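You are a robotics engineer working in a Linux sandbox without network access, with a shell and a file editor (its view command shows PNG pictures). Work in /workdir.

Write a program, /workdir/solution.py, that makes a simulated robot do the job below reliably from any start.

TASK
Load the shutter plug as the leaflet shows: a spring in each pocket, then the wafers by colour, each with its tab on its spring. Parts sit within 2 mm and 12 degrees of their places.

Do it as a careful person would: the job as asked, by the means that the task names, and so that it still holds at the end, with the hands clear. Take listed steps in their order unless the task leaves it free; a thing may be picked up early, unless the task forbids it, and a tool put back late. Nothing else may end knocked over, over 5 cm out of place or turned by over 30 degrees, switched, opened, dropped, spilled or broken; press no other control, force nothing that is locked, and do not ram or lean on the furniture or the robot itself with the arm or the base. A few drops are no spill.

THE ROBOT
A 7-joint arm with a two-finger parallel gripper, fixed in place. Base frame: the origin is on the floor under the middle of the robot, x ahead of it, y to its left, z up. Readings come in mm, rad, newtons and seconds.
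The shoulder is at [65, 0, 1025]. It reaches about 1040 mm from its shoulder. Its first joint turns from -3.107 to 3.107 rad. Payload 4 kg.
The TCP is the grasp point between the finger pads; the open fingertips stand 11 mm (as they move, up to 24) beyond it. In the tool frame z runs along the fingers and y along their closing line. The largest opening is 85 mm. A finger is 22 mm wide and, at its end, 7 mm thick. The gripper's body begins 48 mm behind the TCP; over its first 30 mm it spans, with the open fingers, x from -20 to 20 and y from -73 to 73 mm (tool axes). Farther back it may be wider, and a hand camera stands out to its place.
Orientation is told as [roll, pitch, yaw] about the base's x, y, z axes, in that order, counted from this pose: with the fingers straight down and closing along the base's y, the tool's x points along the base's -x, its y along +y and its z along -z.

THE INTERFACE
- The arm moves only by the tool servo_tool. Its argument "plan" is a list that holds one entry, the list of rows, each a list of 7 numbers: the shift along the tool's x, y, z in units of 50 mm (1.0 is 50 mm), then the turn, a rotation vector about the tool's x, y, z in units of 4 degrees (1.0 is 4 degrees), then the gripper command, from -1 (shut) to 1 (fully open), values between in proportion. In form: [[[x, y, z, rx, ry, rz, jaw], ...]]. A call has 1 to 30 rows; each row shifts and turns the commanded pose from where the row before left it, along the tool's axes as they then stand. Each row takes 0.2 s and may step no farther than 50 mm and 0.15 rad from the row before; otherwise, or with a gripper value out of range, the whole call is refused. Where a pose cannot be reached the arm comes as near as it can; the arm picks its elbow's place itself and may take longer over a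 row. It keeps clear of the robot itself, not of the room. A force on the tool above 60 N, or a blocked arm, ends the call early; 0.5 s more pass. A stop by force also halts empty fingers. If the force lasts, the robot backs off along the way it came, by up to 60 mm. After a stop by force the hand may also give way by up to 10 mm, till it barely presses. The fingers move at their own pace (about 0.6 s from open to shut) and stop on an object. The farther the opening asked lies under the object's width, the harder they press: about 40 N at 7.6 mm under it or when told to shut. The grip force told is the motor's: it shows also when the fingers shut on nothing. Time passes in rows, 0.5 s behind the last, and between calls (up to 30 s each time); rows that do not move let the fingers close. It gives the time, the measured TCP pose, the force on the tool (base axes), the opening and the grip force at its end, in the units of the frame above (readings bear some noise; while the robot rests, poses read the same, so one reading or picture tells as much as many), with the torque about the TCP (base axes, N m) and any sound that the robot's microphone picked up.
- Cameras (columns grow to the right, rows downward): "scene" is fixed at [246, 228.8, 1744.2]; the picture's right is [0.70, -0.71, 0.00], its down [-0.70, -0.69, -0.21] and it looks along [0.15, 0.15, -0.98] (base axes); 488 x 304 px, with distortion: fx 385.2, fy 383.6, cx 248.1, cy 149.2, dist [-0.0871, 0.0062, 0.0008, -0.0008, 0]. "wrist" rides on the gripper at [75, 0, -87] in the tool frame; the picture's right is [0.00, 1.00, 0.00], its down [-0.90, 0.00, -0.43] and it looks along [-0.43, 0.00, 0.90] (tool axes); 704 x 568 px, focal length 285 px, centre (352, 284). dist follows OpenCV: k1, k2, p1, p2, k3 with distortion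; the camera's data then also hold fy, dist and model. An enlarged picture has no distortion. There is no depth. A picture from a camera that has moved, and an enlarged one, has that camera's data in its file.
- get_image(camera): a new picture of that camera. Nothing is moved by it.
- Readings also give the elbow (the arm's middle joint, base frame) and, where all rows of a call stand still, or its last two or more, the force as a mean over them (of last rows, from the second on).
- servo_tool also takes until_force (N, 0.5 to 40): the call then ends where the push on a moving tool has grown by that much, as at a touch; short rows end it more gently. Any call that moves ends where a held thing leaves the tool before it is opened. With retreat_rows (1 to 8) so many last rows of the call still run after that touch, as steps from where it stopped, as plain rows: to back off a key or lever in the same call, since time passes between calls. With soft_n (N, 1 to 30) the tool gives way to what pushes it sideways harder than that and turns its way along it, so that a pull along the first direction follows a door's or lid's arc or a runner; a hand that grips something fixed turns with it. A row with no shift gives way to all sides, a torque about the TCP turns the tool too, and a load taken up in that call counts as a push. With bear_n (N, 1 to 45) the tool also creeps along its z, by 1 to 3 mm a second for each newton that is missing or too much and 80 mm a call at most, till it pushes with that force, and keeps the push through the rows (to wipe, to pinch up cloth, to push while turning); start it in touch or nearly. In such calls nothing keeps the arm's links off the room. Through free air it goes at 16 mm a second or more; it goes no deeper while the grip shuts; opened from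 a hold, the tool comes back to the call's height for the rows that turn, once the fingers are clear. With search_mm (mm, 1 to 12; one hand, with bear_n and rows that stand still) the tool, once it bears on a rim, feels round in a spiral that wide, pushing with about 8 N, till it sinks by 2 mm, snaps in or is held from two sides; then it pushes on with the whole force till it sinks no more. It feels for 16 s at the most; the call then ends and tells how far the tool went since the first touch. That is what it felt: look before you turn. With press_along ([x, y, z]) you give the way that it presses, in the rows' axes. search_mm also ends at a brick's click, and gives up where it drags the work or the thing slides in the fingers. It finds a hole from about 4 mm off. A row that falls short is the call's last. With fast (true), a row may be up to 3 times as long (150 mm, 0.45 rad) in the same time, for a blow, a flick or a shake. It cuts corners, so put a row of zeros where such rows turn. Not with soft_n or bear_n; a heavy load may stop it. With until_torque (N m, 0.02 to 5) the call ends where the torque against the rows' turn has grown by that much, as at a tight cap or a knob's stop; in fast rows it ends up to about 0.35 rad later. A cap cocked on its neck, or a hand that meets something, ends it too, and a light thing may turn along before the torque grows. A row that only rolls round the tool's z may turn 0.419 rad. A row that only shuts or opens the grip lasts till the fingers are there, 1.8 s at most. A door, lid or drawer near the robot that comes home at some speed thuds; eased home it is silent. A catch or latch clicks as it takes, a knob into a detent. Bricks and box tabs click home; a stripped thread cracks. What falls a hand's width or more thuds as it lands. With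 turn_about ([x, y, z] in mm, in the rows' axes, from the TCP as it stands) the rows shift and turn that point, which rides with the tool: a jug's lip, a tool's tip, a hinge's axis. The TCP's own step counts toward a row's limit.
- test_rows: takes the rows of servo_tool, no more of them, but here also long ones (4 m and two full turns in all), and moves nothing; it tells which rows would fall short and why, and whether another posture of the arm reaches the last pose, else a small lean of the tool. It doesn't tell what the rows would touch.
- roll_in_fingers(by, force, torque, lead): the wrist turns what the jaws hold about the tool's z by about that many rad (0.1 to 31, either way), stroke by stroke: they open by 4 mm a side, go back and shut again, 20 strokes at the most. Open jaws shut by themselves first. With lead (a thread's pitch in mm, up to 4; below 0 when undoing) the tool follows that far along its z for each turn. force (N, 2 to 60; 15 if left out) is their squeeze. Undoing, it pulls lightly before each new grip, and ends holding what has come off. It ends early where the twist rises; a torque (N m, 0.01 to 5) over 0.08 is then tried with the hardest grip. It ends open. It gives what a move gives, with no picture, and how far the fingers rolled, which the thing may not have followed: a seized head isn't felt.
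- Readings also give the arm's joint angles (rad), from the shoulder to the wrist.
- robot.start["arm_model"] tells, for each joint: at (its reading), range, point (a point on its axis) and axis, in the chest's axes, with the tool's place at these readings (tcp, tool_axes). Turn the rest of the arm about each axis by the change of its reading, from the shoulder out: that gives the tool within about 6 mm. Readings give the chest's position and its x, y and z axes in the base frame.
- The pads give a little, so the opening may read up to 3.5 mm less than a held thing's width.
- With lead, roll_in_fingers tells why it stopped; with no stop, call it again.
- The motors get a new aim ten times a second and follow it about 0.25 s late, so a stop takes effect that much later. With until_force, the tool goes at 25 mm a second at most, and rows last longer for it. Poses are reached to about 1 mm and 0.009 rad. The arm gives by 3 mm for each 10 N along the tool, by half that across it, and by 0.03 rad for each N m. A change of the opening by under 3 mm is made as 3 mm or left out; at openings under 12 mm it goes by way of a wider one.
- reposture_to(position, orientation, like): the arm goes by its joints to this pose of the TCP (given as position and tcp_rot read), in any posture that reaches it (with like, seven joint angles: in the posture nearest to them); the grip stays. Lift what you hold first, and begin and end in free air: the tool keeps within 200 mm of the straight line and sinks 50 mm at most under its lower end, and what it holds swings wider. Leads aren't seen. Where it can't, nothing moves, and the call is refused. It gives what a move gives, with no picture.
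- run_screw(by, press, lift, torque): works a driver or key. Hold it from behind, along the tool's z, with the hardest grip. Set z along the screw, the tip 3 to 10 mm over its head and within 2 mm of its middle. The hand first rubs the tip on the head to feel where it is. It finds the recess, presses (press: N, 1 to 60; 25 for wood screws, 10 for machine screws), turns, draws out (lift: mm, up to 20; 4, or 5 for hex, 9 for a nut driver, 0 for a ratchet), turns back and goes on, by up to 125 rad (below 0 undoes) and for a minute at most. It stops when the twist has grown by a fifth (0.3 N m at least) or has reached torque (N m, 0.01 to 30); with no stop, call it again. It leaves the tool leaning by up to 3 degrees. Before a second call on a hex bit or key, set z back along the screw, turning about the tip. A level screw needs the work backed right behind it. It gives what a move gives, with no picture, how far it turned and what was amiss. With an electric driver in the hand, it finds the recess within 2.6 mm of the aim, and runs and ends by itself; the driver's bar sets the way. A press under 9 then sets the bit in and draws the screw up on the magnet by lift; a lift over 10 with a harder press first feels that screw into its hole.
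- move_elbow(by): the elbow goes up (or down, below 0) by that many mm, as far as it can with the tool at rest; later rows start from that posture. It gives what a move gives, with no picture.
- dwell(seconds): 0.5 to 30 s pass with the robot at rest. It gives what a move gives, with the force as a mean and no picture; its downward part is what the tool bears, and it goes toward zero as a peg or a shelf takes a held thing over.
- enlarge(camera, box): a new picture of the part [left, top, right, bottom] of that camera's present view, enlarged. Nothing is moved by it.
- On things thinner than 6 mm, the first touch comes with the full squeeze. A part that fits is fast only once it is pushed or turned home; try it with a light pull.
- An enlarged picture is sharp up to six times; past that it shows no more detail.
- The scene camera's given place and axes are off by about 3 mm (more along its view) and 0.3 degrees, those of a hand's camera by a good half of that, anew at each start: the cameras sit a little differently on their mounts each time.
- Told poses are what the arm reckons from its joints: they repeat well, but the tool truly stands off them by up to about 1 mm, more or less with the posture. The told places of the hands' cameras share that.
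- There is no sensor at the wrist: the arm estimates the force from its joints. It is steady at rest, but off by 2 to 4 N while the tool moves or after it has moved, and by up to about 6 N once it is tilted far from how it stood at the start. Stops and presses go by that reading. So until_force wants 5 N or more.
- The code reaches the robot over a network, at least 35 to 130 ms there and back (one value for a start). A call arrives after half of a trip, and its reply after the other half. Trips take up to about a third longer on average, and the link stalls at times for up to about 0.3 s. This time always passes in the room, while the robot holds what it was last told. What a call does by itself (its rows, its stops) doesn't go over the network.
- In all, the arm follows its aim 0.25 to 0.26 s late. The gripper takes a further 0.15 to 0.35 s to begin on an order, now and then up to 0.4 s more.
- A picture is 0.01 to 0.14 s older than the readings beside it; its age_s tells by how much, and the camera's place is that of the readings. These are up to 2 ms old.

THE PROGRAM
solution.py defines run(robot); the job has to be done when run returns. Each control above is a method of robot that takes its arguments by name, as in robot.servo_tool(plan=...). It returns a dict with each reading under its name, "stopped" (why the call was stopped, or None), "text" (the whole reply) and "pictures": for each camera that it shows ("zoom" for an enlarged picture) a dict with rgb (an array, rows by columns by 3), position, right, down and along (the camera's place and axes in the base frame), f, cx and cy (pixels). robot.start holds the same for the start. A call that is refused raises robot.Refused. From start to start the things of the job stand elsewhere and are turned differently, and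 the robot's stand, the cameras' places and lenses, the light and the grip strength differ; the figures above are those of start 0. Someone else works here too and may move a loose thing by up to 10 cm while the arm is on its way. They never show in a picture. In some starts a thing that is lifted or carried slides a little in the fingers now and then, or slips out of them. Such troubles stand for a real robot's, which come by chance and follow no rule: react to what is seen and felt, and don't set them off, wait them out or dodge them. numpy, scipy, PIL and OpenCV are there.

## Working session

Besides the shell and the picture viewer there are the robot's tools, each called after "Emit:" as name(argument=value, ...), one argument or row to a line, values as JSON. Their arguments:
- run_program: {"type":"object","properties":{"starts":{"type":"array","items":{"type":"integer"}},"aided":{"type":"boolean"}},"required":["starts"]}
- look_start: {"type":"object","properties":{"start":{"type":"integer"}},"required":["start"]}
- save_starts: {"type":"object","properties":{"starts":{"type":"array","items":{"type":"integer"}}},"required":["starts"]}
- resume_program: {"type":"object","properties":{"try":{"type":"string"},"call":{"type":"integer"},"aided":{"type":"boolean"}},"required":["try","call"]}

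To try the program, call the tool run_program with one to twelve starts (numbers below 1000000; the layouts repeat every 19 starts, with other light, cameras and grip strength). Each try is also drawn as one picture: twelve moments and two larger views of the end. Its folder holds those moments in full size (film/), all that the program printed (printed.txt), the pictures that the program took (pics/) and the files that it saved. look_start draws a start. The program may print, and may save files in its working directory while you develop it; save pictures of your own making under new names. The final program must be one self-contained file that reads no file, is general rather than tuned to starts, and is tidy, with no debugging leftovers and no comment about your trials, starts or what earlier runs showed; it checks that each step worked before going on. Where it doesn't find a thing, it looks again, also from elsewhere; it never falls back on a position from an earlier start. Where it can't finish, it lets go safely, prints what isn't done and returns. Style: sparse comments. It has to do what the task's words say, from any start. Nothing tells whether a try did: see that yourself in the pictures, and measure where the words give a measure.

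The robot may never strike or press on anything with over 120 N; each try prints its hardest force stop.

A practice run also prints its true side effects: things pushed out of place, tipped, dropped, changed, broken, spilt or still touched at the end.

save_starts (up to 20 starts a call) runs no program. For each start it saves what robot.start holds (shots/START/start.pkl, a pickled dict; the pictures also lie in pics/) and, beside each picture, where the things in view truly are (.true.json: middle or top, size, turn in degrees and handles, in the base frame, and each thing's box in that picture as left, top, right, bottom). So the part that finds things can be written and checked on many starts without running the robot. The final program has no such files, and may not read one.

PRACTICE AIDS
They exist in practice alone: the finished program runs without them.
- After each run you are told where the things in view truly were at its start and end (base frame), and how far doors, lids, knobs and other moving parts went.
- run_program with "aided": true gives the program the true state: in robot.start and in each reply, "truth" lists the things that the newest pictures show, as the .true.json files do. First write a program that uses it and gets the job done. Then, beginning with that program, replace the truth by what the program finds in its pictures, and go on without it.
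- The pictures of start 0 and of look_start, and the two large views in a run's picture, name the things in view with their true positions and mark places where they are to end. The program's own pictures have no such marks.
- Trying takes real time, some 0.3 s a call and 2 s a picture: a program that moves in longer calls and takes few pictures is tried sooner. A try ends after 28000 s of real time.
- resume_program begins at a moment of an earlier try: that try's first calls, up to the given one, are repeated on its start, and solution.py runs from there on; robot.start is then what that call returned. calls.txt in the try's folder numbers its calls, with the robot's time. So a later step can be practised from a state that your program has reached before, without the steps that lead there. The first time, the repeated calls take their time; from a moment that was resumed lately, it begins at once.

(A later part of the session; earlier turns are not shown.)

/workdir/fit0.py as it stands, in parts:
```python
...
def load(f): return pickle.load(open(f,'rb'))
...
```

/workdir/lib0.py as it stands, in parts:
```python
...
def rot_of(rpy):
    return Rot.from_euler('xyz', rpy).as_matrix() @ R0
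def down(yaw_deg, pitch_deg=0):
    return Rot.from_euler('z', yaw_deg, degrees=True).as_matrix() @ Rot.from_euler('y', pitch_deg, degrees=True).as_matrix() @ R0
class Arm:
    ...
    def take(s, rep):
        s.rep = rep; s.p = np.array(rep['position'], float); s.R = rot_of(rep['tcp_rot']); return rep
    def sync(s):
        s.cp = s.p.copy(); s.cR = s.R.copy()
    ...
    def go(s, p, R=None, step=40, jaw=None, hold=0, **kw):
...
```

View /tmp/a.png

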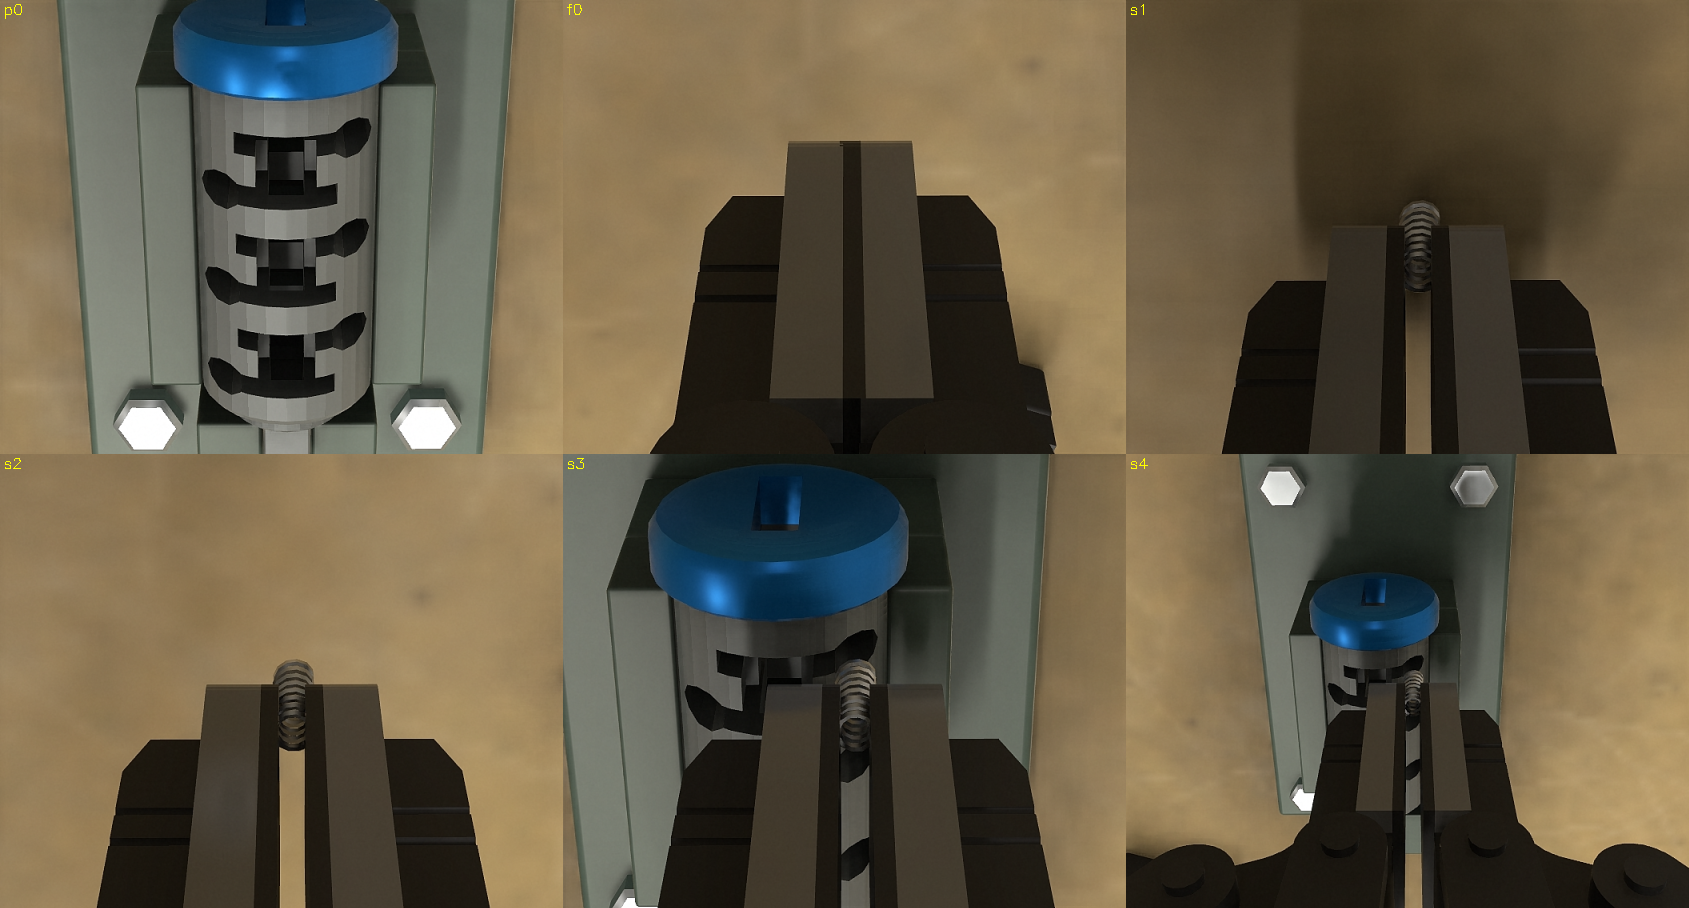

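View /tmp/b.png

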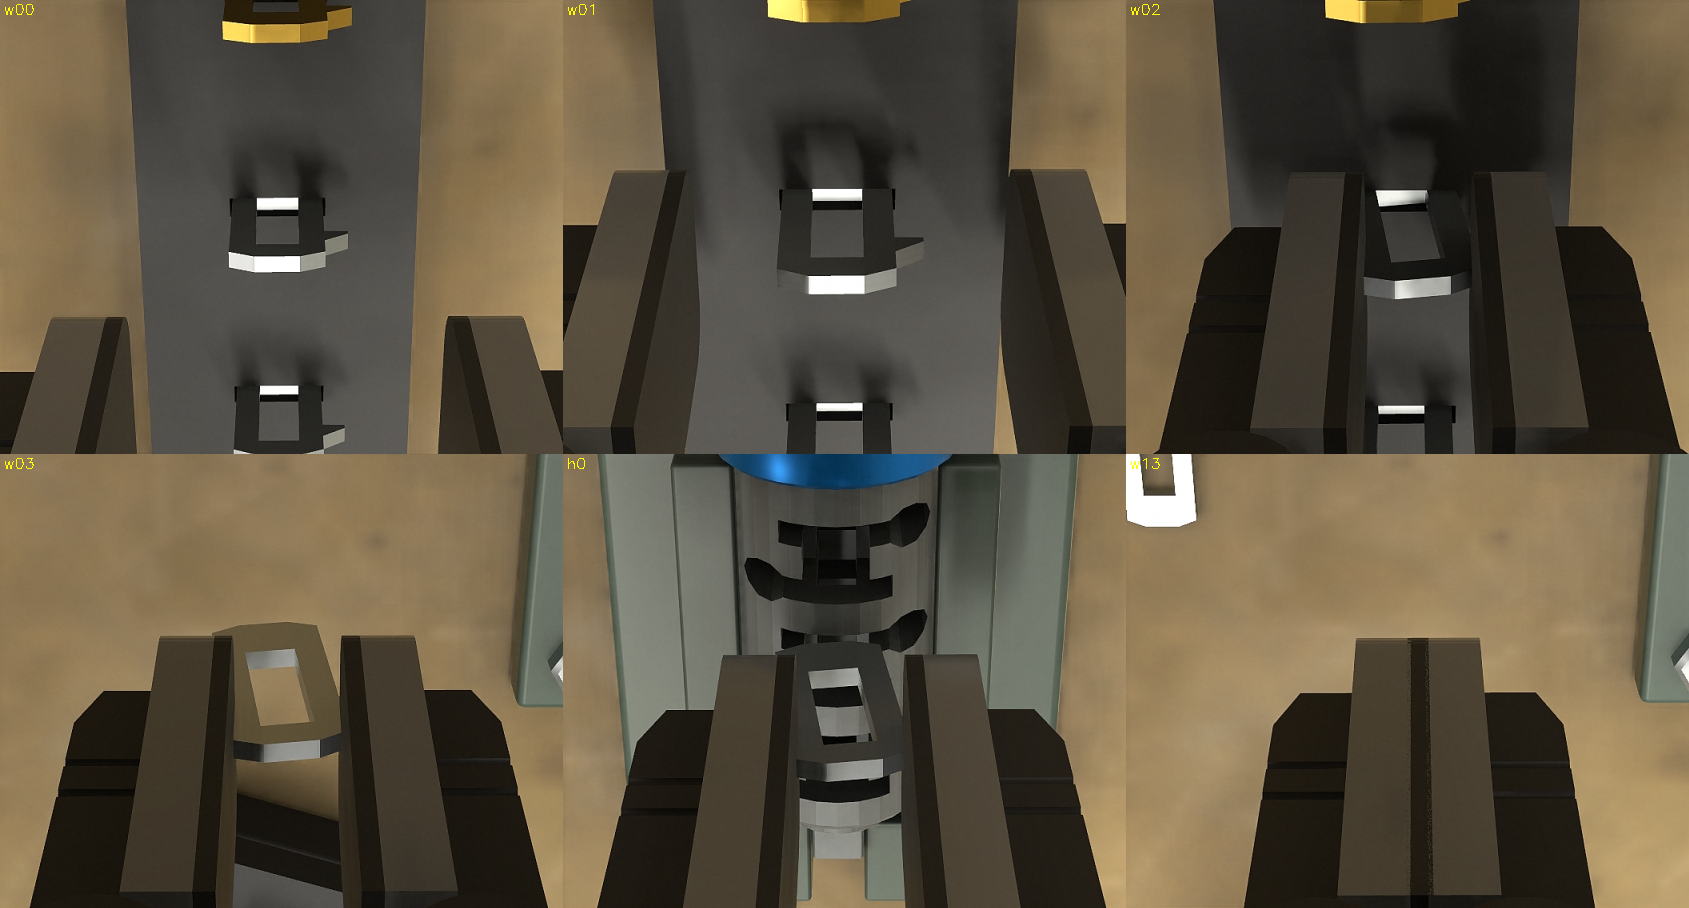

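```bash
cd /workdir; python3 -c "
import pickle,numpy as np,cv2,json
s=pickle.load(open('shots/0/start.pkl','rb'))
print(s.keys()); 
am=s['arm_model']; print(am)
ims=[]
for f,(u,v) in (('s0',(366,300)),('s1',(366,300)),('s2',(366,310))):
    i=cv2.imread(f'runs/014_start1/{f}.png'); ims.append(cv2.resize(i[v-80:v+80,u-60:u+60],None,fx=4,fy=4,interpolation=cv2.INTER_CUBIC))
cv2.imwrite('/tmp/a.png',np.hstack(ims))
"; ls runs/012_start2 runs/004_start1; cat runs/012_start2/log.txt; cat shots/1/*.true.json shots/1/pics/*scene.true.json 2>/dev/null | head -c 2500
```

```text
dict_keys(['stopped', 'text', 't', 'position', 'tcp_rot', 'contact_force', 'wrist_torque', 'finger_gap', 'grasp_force', 'joint angles', 'elbow', 'chest position', 'chest axes', 'pictures', 'arm_model'])
{'at': [1.59296, 0.14626, -0.01274, 1.54828, 0.00175, 1.44496, 1.53659], 'range': [[-3.05433, 3.05433], [-2.19911, 2.19911], [-3.05433, 3.05433], [0.03491, 2.53073], [-3.05433, 3.05433], [-2.04204, 2.04204], [-3.05433, 3.05433]], 'point': [[60.0, 0.0, -128.4], [65.4, 0.1, 0.0], [71.1, 30.9, 208.1], [64.0, 61.3, 416.3], [50.4, 267.8, 390.6], [46.5, 372.9, 377.5], [46.3, 373.2, 210.1]], 'axis': [[0.0, 0.0, 1.0], [-0.9998, -0.0222, 0.0], [0.0032, -0.1456, -0.9893], [-0.9994, -0.0348, 0.0019], [0.0348, -0.9918, 0.1233], [-0.9994, -0.035, 0.0001], [0.0002, -0.0023, 1.0]], 'slides': [False, False, False, False, False, False, False], 'tcp': [46.3, 373.6, 68.0], 'tool_axes': [[-1.0, -0.0008, 0.0002], [-0.0008, 1.0, 0.0023], [-0.0002, 0.0023, -1.0]]}
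runs/004_start1:
calls.txt
film
film.png
leaf.pkl
leaf.png
leaf0.pkl
leaf0.png
leaf1.pkl
leaf1.png
leaf2.pkl
leaf2.png
leaf3.pkl
leaf3.png
leaf4.pkl
leaf4.png
leaf5.pkl
leaf5.png
leaf6.pkl
leaf6.png
leaf7.pkl
leaf7.png
pics
printed.txt
shut.pkl
shut.png
shutz.pkl
shutz.png
solution.py
spr.pkl
spr.png
sprz.pkl
sprz.png
waf.pkl
waf.png
wafz.pkl
wafz.png
wafz2.pkl
wafz2.png
wafz3.pkl
wafz3.png

runs/012_start2:
calls.txt
film
film.png
log.txt
pics
printed.txt
s0.pkl
s0.png
s1.pkl
s1.png
s2.pkl
s2.png
s3.pkl
s3.png
s4.pkl
s4.png
s5.pkl
s5.png
s6.pkl
s6.png
s7.pkl
s7.png
solution.py
tmp.pkl
tmp.png
w0.pkl
w0.png
w1.pkl
w1.png
w2.pkl
w2.png
w3.pkl
w3.png
w4.pkl
w4.png
w5.pkl
w5.png
w6.pkl
w6.png
w7.pkl
w7.png
pre 14.2 [408.6, 619.9, 772.0] [ 0.38 -0.9  -0.97] 25.3 0.1 [-0.6, 0.4, -0.4] None
grip 16.8 [408.7, 619.9, 772.3] [ 0.45 -0.82 -1.27] 4.0 32.6 [-0.6, 0.4, -0.2] None
up 18.6 [408.5, 620.0, 831.9] [ 0.35 -1.   -0.87] 4.0 32.5 [-1.3, 0.2, -0.2] None
hover 22.5 [488.4, 477.4, 819.6] [ 0.16 -0.99 -0.55] 4.0 32.4 [-1.0, 0.3, -0.1] None
down 27.5 [408.4, 620.1, 772.9] [ 0.38 -1.18 -1.37] 4.0 33.3 [-0.4, 0.6, -0.6] None
open 29.9 [408.4, 620.1, 772.9] [ 0.38 -1.18 -1.37] 25.9 0.1 [-0.5, 0.7, -0.7] None
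pre 39.3 [651.2, 349.1, 791.0] [-0.35 -1.36  0.97] 17.6 0.1 [-0.3, 0.0, -0.2] None
grip 42.1 [651.3, 349.1, 791.2] [-0.26 -1.33  0.77] 1.9 31.1 [-1.0, 0.7, 0.1] None
up 44.8 [652.3, 348.9, 823.9] [ 0.63 -0.66 30.06] 0.0 29.3 [-1.1, 1.4, -0.2] stopped in row 1: the held thing left the tool; the commanded pose is now the measured one
hover 49.0 [493.7, 462.4, 810.9] [ 1.02  0.39 18.06] 0.0 26.9 [-4.2, -4.8, 16.7] None
{"time_s": 0.0, "things": [{"name": "brass wafer", "centre": [490.0, 280.0, 763.0], "size": [2.0, 14.0, 22.0], "yaw": -65.0, "tilt": 0, "foot_top_z": [752.0, 774.0]}, {"name": "steel wafer", "centre": [514.0, 229.0, 763.0], "size": [2.0, 14.0, 22.0], "yaw": -65.0, "tilt": 0, "foot_top_z": [752.0, 774.0]}, {"name": "steel wafer", "centre": [502.0, 254.0, 763.0], "size": [2.0, 14.0, 22.0], "yaw": -65.0, "tilt": 0, "foot_top_z": [752.0, 774.0]}, {"name": "brass wafer", "centre": [478.0, 305.0, 763.0], "size": [2.0, 14.0, 22.0], "yaw": -65.0, "tilt": 0, "foot_top_z": [752.0, 774.0]}, {"name": "spring holder", "centre": [318.0, 523.0, 750.0], "size": [132.0, 36.0, 20.0], "yaw": -45.0, "tilt": 0, "foot_top_z": [740.0, 759.0], "box": [186, 76, 226, 105]}, {"name": "shutter plug", "centre": [460.0, 424.0, 776.0], "size": [59.0, 26.0, 26.0], "yaw": -45.0, "tilt": 0, "foot_top_z": [763.0, 789.0], "box": [247, 95, 267, 109]}, {"name": "wafer holder", "centre": [507.0, 241.0, 749.0], "size": [172.0, 36.0, 19.0], "yaw": -65.0, "tilt": 0, "foot_top_z": [740.0, 759.0], "box": [268, 132, 314, 178]}]}
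```

View /tmp/a.png

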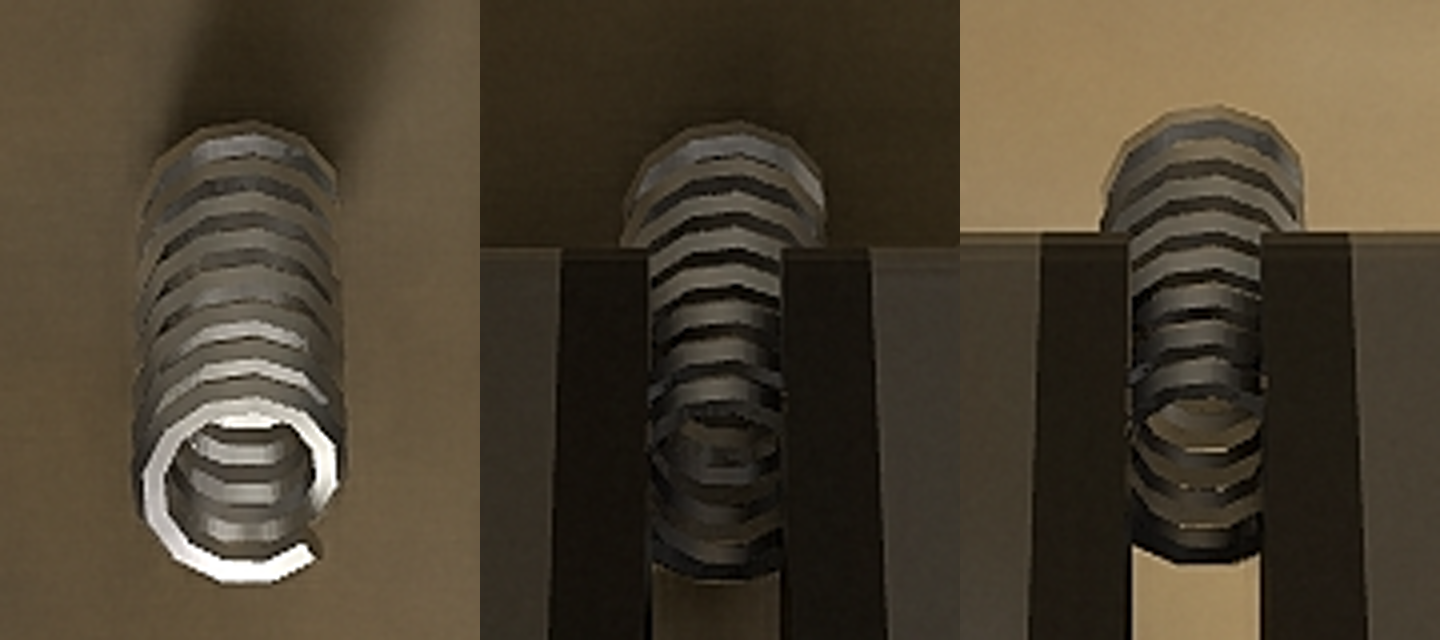

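```bash
cd /workdir; cat lib0.py > solution.py; cat >> solution.py <<'EOF'
import sys
def run(robot):
    sys.stdout = open('log.txt', 'w', buffering=1)
    a = Arm(robot)
    def show(tag):
        r = a.rep; print(tag, r['t'], r['position'], r['tcp_rot'], (a.R.T @ (a.p - a.cp)).round(2), np.degrees(r['joint angles']).round(1), r['stopped'])
    def rp(p, yaw, like=None):
        try:
            a.take(robot.reposture_to(position=[float(v) for v in p], orientation=[0, 0, float(np.radians(yaw))], like=like or a.rep['joint angles'])); a.sync()
        except robot.Refused as e: print('refused', e)
    R = down(-45)
    plug = np.array([459.6, 424.3, 776])
    a.go([400, 380, 1000], R, hold=2); show('a')
    a.go(plug + [0, 0, 70], R, hold=2); show('b')
    for d in (0, 0.2, 0.4, 0.6, 0.8):
        rp(plug + [d, 0, 70], -45); show(f'rp{d}')
        a.go(a.cp, hold=3); show('  hold')
        a.go(a.cp + a.cR @ [0, 0, 20], hold=3); show('  down')
        a.go(a.cp + a.cR @ [0, 0, -20], hold=3); show('  up')
    print(a.rep['text'])
    w = np.array([502., 254, 774])
    a.go(w + [0, 0, 120], down(-65), hold=2); show('w')
    for yaw in (-20, 10, 20, 25, 30, 35):
        a.go(w + [0, 0, 120], down(yaw), hold=3); show(f'yaw{yaw}')
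    a.go(w + [0, 0, 120], down(0), hold=3); show(f'yaw0')
    for by in (-20, -20):
        a.take(robot.move_elbow(by=by)); show('elbow'); print(a.rep['elbow'])
        a.go(a.cp + [0, 0, -50], hold=3); show('  down')
        a.go(a.cp + [0, 0, 50], hold=3); show('  up')
    a.go(w + [0, 0, 120], down(25), hold=3); show(f'yaw25')
    a.go(w + [0, 0, 40], down(25), hold=3); show(f'yaw25 low')
    a.go(w + [0, 0, 120], down(25), hold=3); show(f'yaw25')
    a.go(w + [0, 0, 120], down(-90), hold=3); show(f'yaw-90')
    a.go(plug + [0, 0, 120], down(-135), hold=3); show(f'plug')
EOF
```

```text
(no output)
```

Emit:
run_program(
  starts=[1],
)

```text
start 1: the program ran to its end; ended at 65 s after 41 calls; force stops 0; side effects: none; picture: runs/015_start1/film.png
truly, at the start (base frame, mm): brass wafer middle [490.0, 280.0, 763.0], turned -65.0 degrees; steel wafer middle [514.0, 229.0, 763.0], turned -65.0 degrees; steel wafer middle [502.0, 254.0, 763.0], turned -65.0 degrees; brass wafer middle [478.0, 305.0, 763.0], turned -65.0 degrees; spring holder middle [318.0, 523.0, 750.0], turned -45.0 degrees; shutter plug middle [460.0, 424.0, 776.0], turned -45.0 degrees; wafer holder middle [507.0, 241.0, 749.0], turned -65.0 degrees
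truly, at the end (base frame, mm): wafer spring middle [228.0, 544.0, 746.0], turned -117.0 degrees; copper wafer middle [538.0, 178.0, 763.0], turned -65.0 degrees; wafer spring middle [227.0, 479.0, 746.0], turned 126.0 degrees; brass wafer middle [490.0, 280.0, 763.0], turned -65.0 degrees; steel wafer middle [514.0, 229.0, 763.0], turned -65.0 degrees; wafer spring middle [337.0, 544.0, 746.0], turned -86.0 degrees; steel wafer middle [502.0, 254.0, 763.0], turned -65.0 degrees; wafer spring middle [336.0, 443.0, 746.0], turned 169.0 degrees; copper wafer middle [526.0, 204.0, 763.0], turned -65.0 degrees; wafer spring middle [379.0, 397.0, 746.0], turned -85.0 degrees; brass wafer middle [478.0, 305.0, 763.0], turned -65.0 degrees; shutter plug middle [460.0, 424.0, 776.0], turned -45.0 degrees; spring holder middle [318.0, 523.0, 750.0], turned -45.0 degrees; leaflet middle [656.0, 551.0, 873.0], turned -28.0 degrees; wafer holder middle [507.0, 241.0, 749.0], turned -65.0 degrees
```

```bash
cd /workdir; cat runs/015_start1/log.txt
```

```text
a 2.4 [400.2, 379.8, 1000.0] [-0.005, 0.002, -0.787] [-0.24 -0.03 -0.  ] [54.6 29.6 11.2 75.7 -5.8 75.6 91.5] None
b 4.3 [459.8, 424.5, 846.3] [-0.002, 0.002, -0.787] [-0.    0.21 -0.22] [51.6 47.4  9.9 72.3 -8.4 61.1 94.2] None
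rp0 5.2 [459.8, 424.4, 846.2] [-0.002, 0.002, -0.787] [0. 0. 0.] [51.6 47.4  9.9 72.3 -8.4 61.1 94.2] None
  hold 6.5 [459.8, 424.4, 846.2] [-0.002, 0.002, -0.787] [0. 0. 0.] [51.6 47.4  9.9 72.3 -8.4 61.1 94.2] None
  down 7.9 [459.4, 424.4, 825.4] [-0.002, 0.002, -0.787] [ 0.2  -0.21  0.43] [51.4 48.9  9.4 73.4 -8.4 58.5 94.2] None
  up 9.3 [459.6, 424.6, 845.7] [-0.002, 0.002, -0.787] [0.21 0.03 0.11] [51.4 47.4  9.4 72.3 -8.  61.  93.8] None
rp0.2 10.0 [459.5, 424.5, 845.4] [-0.002, 0.002, -0.787] [0. 0. 0.] [51.4 47.4  9.4 72.4 -8.  61.  93.8] None
  hold 11.4 [459.6, 424.6, 845.6] [-0.002, 0.002, -0.787] [ 0.    0.12 -0.17] [51.4 47.4  9.4 72.4 -8.  61.  93.8] None
  down 12.8 [459.7, 424.0, 825.9] [-0.002, 0.002, -0.787] [-0.43 -0.16 -0.4 ] [51.1 48.8  8.9 73.4 -8.  58.5 94. ] None
  up 14.2 [460.2, 424.6, 845.9] [-0.002, 0.002, -0.787] [-0.27  0.43 -0.34] [51.1 47.4  8.9 72.2 -7.6 61.  93.6] None
rp0.4 14.9 [460.1, 424.5, 845.7] [-0.002, 0.002, -0.787] [0. 0. 0.] [51.1 47.4  8.9 72.2 -7.6 61.  93.6] None
  hold 16.3 [460.1, 424.5, 845.8] [-0.002, 0.002, -0.787] [ 0.   -0.   -0.08] [51.1 47.4  8.9 72.2 -7.6 61.  93.6] None
  down 17.7 [459.8, 424.1, 825.7] [-0.002, 0.002, -0.787] [-0.09 -0.39  0.01] [50.9 48.8  8.5 73.4 -7.6 58.4 93.7] None
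  up 19.0 [459.9, 424.1, 846.3] [-0.002, 0.002, -0.787] [-0.11 -0.3  -0.43] [50.8 47.3  8.4 72.2 -7.1 61.  93.3] None
rp0.6 19.8 [459.9, 424.0, 846.1] [-0.002, 0.002, -0.787] [0. 0. 0.] [50.8 47.4  8.4 72.2 -7.2 61.  93.3] None
  hold 21.2 [459.9, 424.1, 846.2] [-0.002, 0.002, -0.787] [ 0.06  0.06 -0.08] [50.8 47.4  8.4 72.2 -7.2 61.  93.3] None
  down 22.5 [460.0, 424.7, 826.0] [-0.002, 0.002, -0.787] [0.32 0.42 0.1 ] [50.7 48.9  8.  73.2 -7.2 58.5 93.3] None
  up 23.9 [459.8, 424.7, 846.2] [-0.002, 0.002, -0.787] [ 0.42  0.21 -0.09] [50.6 47.4  7.9 72.2 -6.7 61.  93. ] None
rp0.8 24.7 [461.1, 424.4, 846.0] [-0.002, 0.002, -0.787] [0. 0. 0.] [50.5 47.4  7.9 72.1 -6.7 61.  93.1] None
  hold 26.1 [461.0, 424.4, 846.0] [-0.002, 0.002, -0.787] [ 0.06 -0.06  0.  ] [50.5 47.4  7.9 72.1 -6.7 61.  93.1] None
  down 27.4 [460.6, 424.5, 826.1] [-0.002, 0.002, -0.787] [ 0.32 -0.2  -0.08] [50.3 48.9  7.5 73.1 -6.7 58.5 93.1] None
  up 28.8 [460.7, 424.6, 845.8] [-0.002, 0.002, -0.787] [ 0.3  -0.08  0.18] [50.3 47.4  7.4 72.1 -6.3 61.  92.8] None
t: 28.8
position: [460.7, 424.6, 845.8]
tcp_rot: [-0.002, 0.002, -0.787]
contact_force: [0.0, -1.2, 0.2]
mean force: [-0.08, -1.35, 0.09]
wrist_torque: [0.22, -0.14, -0.16]
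finger_gap: 85.1
grasp_force: 0.0
joint angles: [0.878, 0.827, 0.129, 1.258, -0.11, 1.065, 1.62]
elbow: [263.0, 234.9, 1309.0]
joints allow a turn about the tool's z of: [5.236, -2.094]
chest position: [-0.0, 0.1, 1024.6]
chest axes: [[1.0, 0.0, 0.0], [0.0, 1.0, 0.0], [0.0, 0.0, 1.0]]
w 30.8 [501.7, 253.3, 894.2] [0.004, 0.002, -1.129] [-0.39 -0.43 -0.17] [37.5 35.1 12.7 87.2 -8.6 58.5 92.7] None
yaw-20 33.4 [501.5, 254.3, 894.4] [0.004, -0.002, -0.355] [ 0.43  0.07 -0.31] [ 30.6  34.9   1.4  86.9  -1.1  57.9 130.8] None
yaw10 35.5 [502.1, 254.0, 894.0] [-0.002, -0.002, 0.176] [-0.11  0.01 -0.01] [ 25.3  35.6  -7.4  86.4   5.1  58.4 156.1] None
yaw20 37.1 [501.6, 253.5, 894.2] [0.0, -0.001, 0.353] [ 0.42 -0.26 -0.18] [ 24.2  35.6  -8.9  86.5   6.1  58.3 165.5] None
yaw25 38.5 [501.8, 254.2, 894.2] [0.0, -0.002, 0.436] [ 0.06  0.2  -0.15] [ 21.5  36.1 -13.6  86.2   9.4  58.7 167.6] None
yaw30 39.9 [502.0, 254.0, 894.3] [0.0, -0.002, 0.522] [-0.03  0.03 -0.22] [ 18.5  36.7 -18.7  86.1  12.9  59.2 169.6] None
yaw35 41.2 [501.8, 254.1, 894.1] [0.0, -0.002, 0.609] [ 0.06  0.19 -0.1 ] [ 15.3  37.7 -24.2  86.   16.9  59.9 171.4] None
yaw0 43.6 [501.9, 254.2, 893.6] [-0.002, -0.001, 0.004] [0.05 0.19 0.34] [ 18.1  36.9 -19.4  86.1  13.5  59.3 139.4] None
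elbow 45.0 [502.1, 254.0, 893.9] [-0.002, -0.001, 0.004] [-0.15 -0.02  0.04] [  8.8  40.5 -36.   85.7  25.7  62.2 129.7] None
[328.1, 34.9, 1347.0]
  down 46.6 [501.8, 254.3, 844.2] [-0.002, -0.001, 0.004] [ 0.14  0.24 -0.22] [  9.9  44.2 -34.   89.   28.3  55.6 127.5] None
  up 48.2 [501.9, 254.1, 893.8] [-0.002, -0.001, 0.004] [0.02 0.02 0.15] [  8.8  40.6 -36.3  85.6  25.8  62.3 129.6] None
elbow 49.3 [501.9, 254.1, 893.5] [-0.002, 0.0, 0.004] [0.02 0.02 0.45] [  4.4  43.4 -45.3  85.4  32.7  64.9 124.3] None
[346.0, 13.9, 1333.0]
  down 50.9 [501.5, 253.9, 843.9] [-0.002, 0.0, 0.004] [ 0.38 -0.12  0.05] [  5.5  47.  -42.8  88.9  35.8  58.5 121.8] None
  up 52.5 [501.5, 253.9, 894.0] [-0.002, -0.001, 0.004] [ 0.3  -0.14 -0.05] [  4.3  43.3 -45.2  85.5  32.6  64.9 124.3] None
yaw25 54.5 [502.2, 253.7, 894.0] [0.0, -0.002, 0.435] [-0.04 -0.29 -0.04] [  1.6  45.6 -51.2  85.4  37.3  66.9 145.7] None
yaw25 low 56.0 [501.8, 254.4, 814.0] [0.0, -0.002, 0.435] [-0.03  0.4  -0.03] [  3.6  51.6 -46.6  90.3  42.7  57.1 141.4] None
yaw25 57.8 [501.9, 254.1, 894.1] [0.0, -0.002, 0.435] [ 0.04  0.11 -0.11] [  1.7  45.5 -51.1  85.5  37.2  66.9 145.7] None
yaw-90 62.5 [502.0, 254.0, 894.0] [-0.002, 0.003, -1.571] [-0.02  0.01 -0.01] [ 16.2  37.4 -22.3  85.9  15.2  59.7  47.9] None
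plug 65.0 [459.1, 424.1, 896.0] [-0.004, -0.002, -2.354] [-0.39 -0.18 -0.03] [41.6 44.7 -9.9 68.2  7.3 67.8 -6.4] None
```

```bash
cd /workdir; python3 -c "
import pickle,numpy as np,json,glob
from lib0 import *
np.set_printoptions(suppress=True,linewidth=200)
for k in range(19):
    s=pickle.load(open(f'shots/{k}/start.pkl','rb')); R=rot_of(s['tcp_rot']); w=s['pictures']['wrist']; sc=s['pictures']['scene']
    print(k,np.round(s['position']),np.round(s['tcp_rot'],2),np.degrees(s['joint angles']).round(),np.round(s['chest position']),(R.T@(np.array(w['position'])-s['position'])).round(1),(R.T@w['along']).round(3),round(w['f'],1),np.round(sc['position']),round(sc['f']))
print({k:(v if k!='rgb' else v.shape) for k,v in sc.items()}); print({k:(v if k!='rgb' else v.shape) for k,v in w.items()})
B=Rot.from_euler('z',-45,degrees=True).as_matrix()
for d in sorted(glob.glob('runs/005_start*')):
    T=json.load(open(d+'/truth.json')); 
    T=T if isinstance(T,list) else T
    th=T if isinstance(T,list) else T.get('things',T)
    if isinstance(th,dict): th=list(th.values())
    pl=[t for t in th if t['name']=='shutter plug'][0]['centre']
    out={}
    for t in th:
        out.setdefault(t['name'],set()).add(tuple(((np.array(t['centre'])-[pl[0],pl[1],740])@B).round().astype(int).tolist())+((int(t['yaw']+45),) if 'spring'!=t['name'][-6:] else ()))
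    print(d[-7:],pl[:2],{k:sorted(v) for k,v in out.items() if k in('wafer spring','spring holder','wafer holder','leaflet')})
"
```

```text
0 [  46.  374. 1093.] [0. 0. 0.] [91.  8. -1. 89.  0. 83. 88.] [  -0.   -0. 1025.] [ 75.   -0.  -87.8] [-0.431  0.001  0.903] 284.6 [ 246.  229. 1744.] 385
1 [ 243.  390. 1019.] [0. 0. 0.] [ 64.  18.  -1.  89.   0.  72. 115.] [  -0.    0. 1025.] [ 75.2   0.2 -88. ] [-0.432 -0.002  0.902] 284.6 [ 333.  157. 1734.] 324
2 [ 464.   10. 1114.] [ 0. -0. -0.] [129. -37.  84.  82.  37. 100. 142.] [  -0.    0. 1025.] [ 75.2  -0.4 -87.7] [-0.431 -0.     0.902] 284.6 [ 339.  221. 1781.] 385
3 [ 151.  435. 1011.] [0. 0. 0.] [ 77.  20.  -2.  88.   1.  72. 101.] [   0.   -0. 1025.] [ 75.2  -0.3 -87.8] [-0.431 -0.001  0.902] 284.6 [ 109.  269. 1662.] 382
4 [ 150.  435. 1078.] [0. 0. 0.] [ 80.  18.   3.  79.  -1.  83. 103.] [   0.   -0. 1025.] [ 75.2  -0.1 -88.2] [-0.43   0.001  0.903] 284.6 [ 164.  157. 1672.] 359
5 [ 481.  253. 1033.] [ 0. -0. -0.] [ 17.  28. -23.  75.  11.  79. 140.] [   0.   -0. 1025.] [ 75.4   0.  -87.8] [-0.43   0.001  0.903] 284.6 [ 451.  298. 1704.] 385
6 [ 186.  420. 1063.] [0. 0. 0.] [ 73.  18.  -0.  82.   0.  80. 107.] [  -0.    0. 1025.] [ 75.1   0.  -87.7] [-0.43   0.     0.903] 284.6 [ 410.    6. 1714.] 298
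7 [ 101.  440. 1079.] [0. 0. 0.] [86. 18.  2. 79. -1. 83. 96.] [  -0.    0. 1025.] [ 74.6   0.3 -87.9] [-0.43  -0.003  0.903] 284.6 [ 298.  123. 1736.] 350
8 [ 143.  348. 1115.] [0. 0. 0.] [ 76.   6.  -1.  87.   0.  87. 104.] [   0.   -0. 1025.] [ 75.    0.1 -87.7] [-0.431  0.001  0.902] 284.6 [ 129.  107. 1998.] 385
9 [  52.  373. 1094.] [ 0.  0. -0.] [90.  8. -1. 89.  0. 83. 89.] [  -0.    0. 1025.] [ 75.3   0.1 -87.8] [-0.429  0.001  0.904] 284.6 [ 198.  300. 1724.] 377
10 [ 116.  358. 1088.] [ 0. -0.  0.] [81.  7. -0. 91.  0. 82. 99.] [   0.    0. 1025.] [ 75.2   0.2 -87.9] [-0.43   0.001  0.903] 284.6 [ 164.   62. 1670.] 385
11 [  86.  366. 1084.] [0. 0. 0.] [85.  8. -0. 91.  0. 81. 94.] [   0.    0. 1025.] [ 75.2   0.1 -88.2] [-0.431  0.     0.903] 284.6 [ 134.  249. 1735.] 385
12 [ 256.  382. 1075.] [0. 0. 0.] [ 61.  16.  -3.  82.   1.  82. 116.] [  -0.    0. 1025.] [ 75.2  -0.1 -87.8] [-0.431 -0.001  0.902] 284.6 [ 304.   64. 1702.] 325
13 [ 240.  402. 1060.] [-0.  0.  0.] [ 64.  18.  -2.  82.   1.  80. 114.] [   0.    0. 1025.] [ 75.2  -0.3 -88. ] [-0.429  0.001  0.903] 284.6 [ 200.   47. 1684.] 385
14 [ 215.  406. 1049.] [-0.  0.  0.] [ 67.  18.  -3.  85.   1.  78. 110.] [   0.   -0. 1025.] [ 75.2  -0.6 -88.2] [-0.43   0.002  0.903] 284.6 [ 359.  125. 1694.] 317
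15 [ 453.   79. 1113.] [0. 0. 0.] [-32.  23. -67.  79.  21.  91. 148.] [  -0.   -0. 1025.] [ 74.9   0.4 -87.8] [-0.43  -0.001  0.903] 284.6 [ 128.  235. 1706.] 344
16 [ 447.  310. 1039.] [0. 0. 0.] [ 35.  26.  -5.  74.   2.  80. 140.] [  -0.   -0. 1025.] [ 75.    0.  -87.9] [-0.431  0.     0.902] 284.6 [-165.  509. 1486.] 376
17 [ 396.  234. 1108.] [0. 0. 0.] [ 26.  14. -12.  80.   3.  87. 143.] [   0.    0. 1025.] [ 75.    0.3 -88.1] [-0.43  -0.     0.903] 284.6 [ 308.  347. 1732.] 385
18 [ 516.   56. 1040.] [0. 0. 0.] [-30.  35. -66.  80.  32.  85. 146.] [  -0.    0. 1025.] [ 75.2   0.5 -87.8] [-0.431 -0.001  0.902] 284.6 [ 174.  275. 1733.] 362
{'position': array([ 173.8,  274.9, 1732.8]), 'right': array([ 0.3774, -0.9261,  0.    ]), 'down': array([-0.8806, -0.3588, -0.3096]), 'along': array([ 0.2867,  0.1168, -0.9509]), 'f': 361.6, 'cx': 248.1, 'cy': 149.2, 'fy': 360.0, 'dist': array([-0.0871,  0.0062,  0.0008, -0.0008,  0.    ]), 'model': 'radial', 'age_s': 0.119, 'rgb': (304, 488, 3)}
{'position': array([ 440.7,   56.2, 1127.9]), 'right': array([ 0.0011,  1.    , -0.0005]), 'down': array([ 0.9022, -0.0008,  0.4314]), 'along': array([ 0.4314, -0.0008, -0.9022]), 'f': 284.6, 'cx': 352.0, 'cy': 284.0, 'age_s': 0.036, 'rgb': (568, 704, 3)}
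_start0 [460.0, 424.0] {'wafer spring': [(-279, 43, 6), (-230, 52, 6), (-184, 34, 6)], 'spring holder': [(-170, -30, 10, 0)], 'leaflet': [(94, 216, 133, -3)], 'wafer holder': [(233, -23, 9, -11)]}
_start2 [495.0, 460.0] {'wafer spring': [(-248, -88, 6), (-228, -86, 6), (-173, 52, 6), (-156, -74, 6)], 'wafer holder': [(203, 25, 9, -23)], 'spring holder': [(-170, -30, 10, 0)]}
start20 [460.0, 424.0] {'wafer spring': [(-249, -79, 6), (-204, -126, 6), (-172, -2, 6), (-139, -117, 6)], 'spring holder': [(-170, -30, 10, 0)], 'wafer holder': [(163, -96, 9, -20)], 'leaflet': [(49, 228, 133, 17)]}
_start3 [530.0, 354.0] {'spring holder': [(-170, -30, 10, 0)], 'wafer holder': [(101, -93, 9, 18)], 'leaflet': [(-81, 228, 133, -7)], 'wafer spring': [(-269, 23, 6), (-102, 68, 6), (-98, -71, 6)]}
_start4 [460.0, 354.0] {'leaflet': [(-33, 173, 133, -14)], 'spring holder': [(-177, -42, 10, -2)], 'wafer holder': [(100, -125, 9, 1)], 'wafer spring': [(-228, -63, 6), (-216, -4, 6), (-187, -110, 6), (-34, -92, 6)]}
_start5 [566.0, 460.0] {'spring holder': [(-170, -30, 10, 0)], 'wafer holder': [(156, -63, 9, 22)], 'wafer spring': [(-222, -59, 6), (-186, 22, 6), (-183, 59, 6), (-153, 28, 6), (-124, 49, 6), (-58, -7, 6)], 'leaflet': [(-13, 270, 133, 2)]}
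_start6 [601.0, 354.0] {'spring holder': [(-170, -30, 10, 0)], 'wafer holder': [(71, -155, 9, -16)], 'leaflet': [(-47, 276, 133, 7)], 'wafer spring': [(-153, 49, 6), (-142, -60, 6), (-85, 51, 6)]}
_start7 [495.0, 460.0] {'wafer spring': [(-243, -107, 6), (-206, -113, 6), (-175, -86, 6)], 'wafer holder': [(64, -158, 9, -3)], 'spring holder': [(-170, -30, 10, 0)], 'leaflet': [(85, 161, 133, 7)]}
_start8 [530.0, 495.0] {'wafer spring': [(-312, -54, 6), (-188, -115, 6), (-172, 15, 6), (28, -174, 6)], 'spring holder': [(-37, -164, 10, 11)], 'wafer holder': [(132, -100, 9, 32)], 'leaflet': [(-81, 211, 133, -10)]}
_start9 [495.0, 460.0] {'wafer spring': [(-294, -52, 6), (-215, 31, 6), (-179, -70, 6), (-173, -112, 6), (-152, 43, 6)], 'wafer holder': [(101, -108, 9, 6)], 'spring holder': [(-170, -30, 10, 0)], 'leaflet': [(-124, 231, 133, 0)]}
```

```bash
cd /workdir; cat > lib1.py <<'EOF'
import numpy as np, cv2, pickle, time, sys, json
from scipy.spatial.transform import Rotation as Rot
FLIP = np.diag([-1.0, 1.0, -1.0])
CAM_AT = np.array([75.1, 0.0, -87.9])
CAM_AXES = np.array([[0, 1, 0], [-0.9025, 0, -0.4307], [-0.4307, 0, 0.9025]]).T
def rz(deg): return Rot.from_euler('z', deg, degrees=True).as_matrix()
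def down(yaw): return rz(yaw) @ FLIP
def wrap(a): return (a + 180) % 360 - 180
class Arm:
    def __init__(s, robot):
        s.robot = robot; s.take(robot.start); s.sync(); s.jaw = 1.0; s.truth = {}
    def take(s, rep):
        s.rep = rep; s.p = np.array(rep['position'], float); s.R = Rot.from_euler('xyz', rep['tcp_rot']).as_matrix() @ FLIP; return rep
    def sync(s):
        s.cp = s.p.copy(); s.cR = s.R.copy()
    def row(s, d, w=(0, 0, 0)):
        d = np.round(d, 1); w = np.round(w, 1)
        s.cp = s.cp + s.cR @ d; s.cR = s.cR @ Rot.from_rotvec(w, degrees=True).as_matrix()
        return [float(v) for v in (*(d / 50), *(w / 4), s.jaw)]
    def send(s, rows, hold=0, **kw):
        rows = rows + [s.row((0, 0, 0))] * hold
        while rows:
            rep = s.take(s.robot.servo_tool(plan=[rows[:30]], **kw)); rows = rows[30:]
            if rep['stopped']: s.sync(); return rep
        if hold:
            e = s.R.T @ (s.p - s.cp); s.cp = s.cp + s.R @ (e - np.clip(e, -0.5, 0.5))
            w = Rot.from_matrix(s.cR.T @ s.R).as_rotvec(); s.cR = s.cR @ Rot.from_rotvec(w - np.clip(w, -0.0045, 0.0045)).as_matrix()
        return rep
    def go(s, p, yaw=None, step=45, jaw=None, hold=2, **kw):
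        if jaw is not None: s.jaw = jaw
        p = np.array(p, float); p0, Ra = s.cp, s.cR
        az = lambda q: np.degrees(np.arctan2(q[1], q[0] - 60))
        now = np.degrees(np.arctan2(-Ra[0, 1], Ra[1, 1])); turn = 0; lean = np.zeros(3)
        if yaw is not None:
            q7 = np.degrees(s.rep['joint angles'][6])
            now = q7 - 180 + az(p0) + wrap(now - (q7 - 180 + az(p0)))
            turn = az(p) - 180 + wrap(yaw - az(p) + 180) - now
            lean = Rot.from_matrix(Ra.T @ down(now)).as_rotvec()
        n = int(max(1, np.ceil(np.linalg.norm(p - p0) / step), np.ceil(np.hypot(turn, np.degrees(np.linalg.norm(lean))) / 8)))
        rows = []
        for f in np.arange(1, n + 1) / n:
            Rf = rz(turn * f) @ Ra @ Rot.from_rotvec(lean * f).as_matrix()
            rows.append(s.row(s.cR.T @ (p0 + (p - p0) * f - s.cp), Rot.from_matrix(s.cR.T @ Rf).as_rotvec(degrees=True)))
        return s.send(rows, hold, **kw)
    def zoom(s, name, P, w=118, cam='wrist'):
        if P is None: rep = s.robot.get_image(camera=cam); pic = rep['pictures'][cam]
        else:
            c = (s.R.T @ (np.asarray(P, float) - s.p) - CAM_AT) @ CAM_AXES
            h = round(w * 568 / 704)
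            u = int(np.clip(352 + 284.6 * c[0] / c[2] - w / 2, 0, 704 - w)); v = int(np.clip(284 + 284.6 * c[1] / c[2] - h / 2, 0, 568 - h))
            rep = s.robot.enlarge(camera='wrist', box=[u, v, u + w, v + h]); pic = rep['pictures']['zoom']
        pic = dict(pic); pic['tcp'] = s.p.copy(); pic['R'] = s.R.copy(); pic['gap'] = s.rep['finger_gap']
        tr = rep.get('truth') or []
        if isinstance(tr, dict): tr = tr.get('things', [])
        for t in tr: s.truth[(t['name'], tuple(t['centre']))] = t
        if name: pickle.dump(pic, open(name + '.pkl', 'wb'))
        return pic
EOF
cat lib1.py > solution.py; cat >> solution.py <<'EOF'
def run(robot):
    sys.stdout = open('log.txt', 'w', buffering=1); t0 = time.time()
    a = Arm(robot)
    def show(tag):
        r = a.rep; print(tag, r['t'], r['position'], r['tcp_rot'], np.degrees(r['joint angles']).round(), r['stopped'])
    def things(n): return [t for t in a.truth.values() if t['name'].endswith(n)]
    if abs(a.rep['joint angles'][2]) > 0.6:
        try:
            a.take(robot.reposture_to(position=[380, 300, 1020], orientation=[0, 0, -1.57], like=[0.75, 0.3, 0, 1.5, 0, 1.35, 0.8])); a.sync(); print(a.rep['text'])
        except robot.Refused as e: print('refused', e)
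    a.go([420, 340, 1020], -135); show('home'); a.zoom('over', None); a.zoom('scene', None, cam='scene')
    plug = np.array(things('plug')[0]['centre']); B = rz(-45)
    at = lambda x, y, z: plug + B @ [x, y, z - 36]
    for j, y in enumerate((-100, 20)):
        for i, x in list(enumerate((-270, -130, 10, 150)))[::1 - 2 * j]:
            c = at(x, y, 200); a.go(c - down(-135) @ CAM_AT, -135); a.zoom(f't{i}{j}', at(x, y, 0), 264)
    for yaw in (-45, -135):
        for k, h in enumerate((35, 22)):
            a.go(plug + [0, 0, 24 + h] - down(yaw) @ [10, 0, 0], yaw, jaw=1, hold=3); a.zoom(f'p{-yaw}_{k}', plug + [0, 0, 10])
    a.go(at(-100, -60, 110), -45, jaw=-1, hold=6); a.zoom('fing', a.p + a.R @ [11, 0, 10])
    for k, t in enumerate(things('spring')[:6]):
        s = np.array(t['centre']); yaw = (-45, -135)[k % 2]
        a.go([*s[:2], 850], yaw, jaw=-0.5, hold=0); a.go(np.array([*s[:2], 740 + 24 + 23]) - down(yaw) @ [7, 0, 0], yaw, hold=3); a.zoom(f's{k}', s); print('spring', k, t)
        a.go(a.cp + [0, 0, 60], hold=0)
    ws = sorted(things('wafer'), key=lambda t: t['centre'][0] - t['centre'][1])
    for side in (0, 1):
        for k, t in enumerate(ws):
            if k % 2 != side: continue
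            s = np.array(t['centre']); yaw = things('wafer holder')[0]['yaw'] - 90 + 180 * side
            if k < 2: a.go([*a.cp[:2], 880], hold=0); a.go([*(s - B @ [0, 40, 0])[:2], 880], yaw, jaw=-0.5)
            a.go(np.array([*s[:2], 774 + 24 + 6]) - down(yaw) @ [7, 0, 0], yaw, hold=3); a.zoom(f'w{k}', s + [0, 0, 6]); print('wafer', k, t); show('w')
    a.go(a.cp + [0, 0, 60])
    json.dump(list(a.truth.values()), open('truth.json', 'w')); print(time.time() - t0)
EOF
```

```text
(no output)
```

Emit:
run_program(
  starts=[2,8,10],
  aided=true,
)

```text
start 2: the program ran to its end; ended at 92 s after 71 calls; force stops 0; side effects: none; picture: runs/016_start2/film.png
truly, at the start (base frame, mm): brass wafer middle [642.0, 374.0, 763.0], turned -68.0 degrees; steel wafer middle [662.0, 322.0, 763.0], turned -68.0 degrees; steel wafer middle [652.0, 348.0, 763.0], turned -68.0 degrees; brass wafer middle [631.0, 400.0, 763.0], turned -68.0 degrees
truly, at the end (base frame, mm): copper wafer middle [683.0, 270.0, 763.0], turned -68.0 degrees; brass wafer middle [642.0, 374.0, 763.0], turned -68.0 degrees; steel wafer middle [662.0, 322.0, 763.0], turned -68.0 degrees; steel wafer middle [652.0, 348.0, 763.0], turned -68.0 degrees; copper wafer middle [673.0, 296.0, 763.0], turned -68.0 degrees; brass wafer middle [631.0, 400.0, 763.0], turned -68.0 degrees; wafer holder middle [656.0, 334.0, 749.0], turned -68.0 degrees; shutter plug middle [495.0, 460.0, 776.0], turned -45.0 degrees; leaflet middle [759.0, 594.0, 873.0], turned -24.0 degrees; sealed carton middle [1090.0, 424.0, 837.0], turned -46.0 degrees; sealed carton middle [1085.0, 428.0, 772.0], turned -41.0 degrees

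start 8: the program ran to its end; ended at 76 s after 62 calls; force stops 0; side effects: none; picture: runs/016_start8/film.png
truly, at the start (base frame, mm): spring holder middle [388.0, 405.0, 750.0], turned -34.0 degrees
truly, at the end (base frame, mm): copper wafer middle [621.0, 317.0, 763.0], turned -13.0 degrees; brass wafer middle [512.0, 342.0, 763.0], turned -13.0 degrees; steel wafer middle [567.0, 329.0, 763.0], turned -13.0 degrees; wafer spring middle [385.0, 432.0, 746.0], turned -179.0 degrees; steel wafer middle [539.0, 336.0, 763.0], turned -13.0 degrees; wafer spring middle [427.0, 352.0, 746.0], turned 102.0 degrees; copper wafer middle [594.0, 323.0, 763.0], turned -13.0 degrees; brass wafer middle [485.0, 348.0, 763.0], turned -13.0 degrees; wafer holder middle [553.0, 331.0, 749.0], turned -13.0 degrees; shutter plug middle [530.0, 495.0, 776.0], turned -45.0 degrees; spring holder middle [388.0, 405.0, 750.0], turned -34.0 degrees; leaflet middle [622.0, 702.0, 873.0], turned -55.0 degrees

start 10: the program ran to its end; ended at 94 s after 70 calls; force stops 0; side effects: none; picture: runs/016_start10/film.png
truly, at the start (base frame, mm): brass wafer middle [593.0, 293.0, 763.0], turned -42.0 degrees; spring holder middle [354.0, 488.0, 750.0], turned -45.0 degrees
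truly, at the end (base frame, mm): copper wafer middle [697.0, 199.0, 763.0], turned -42.0 degrees; brass wafer middle [614.0, 275.0, 763.0], turned -42.0 degrees; steel wafer middle [655.0, 237.0, 763.0], turned -42.0 degrees; steel wafer middle [635.0, 256.0, 763.0], turned -42.0 degrees; copper wafer middle [676.0, 218.0, 763.0], turned -42.0 degrees; brass wafer middle [593.0, 293.0, 763.0], turned -42.0 degrees; wafer holder middle [644.0, 245.0, 749.0], turned -42.0 degrees; shutter plug middle [495.0, 389.0, 776.0], turned -45.0 degrees; leaflet middle [597.0, 523.0, 873.0], turned -48.0 degrees; sealed carton middle [1090.0, 353.0, 837.0], turned -46.0 degrees; sealed carton middle [1085.0, 357.0, 772.0], turned -41.0 degrees
```

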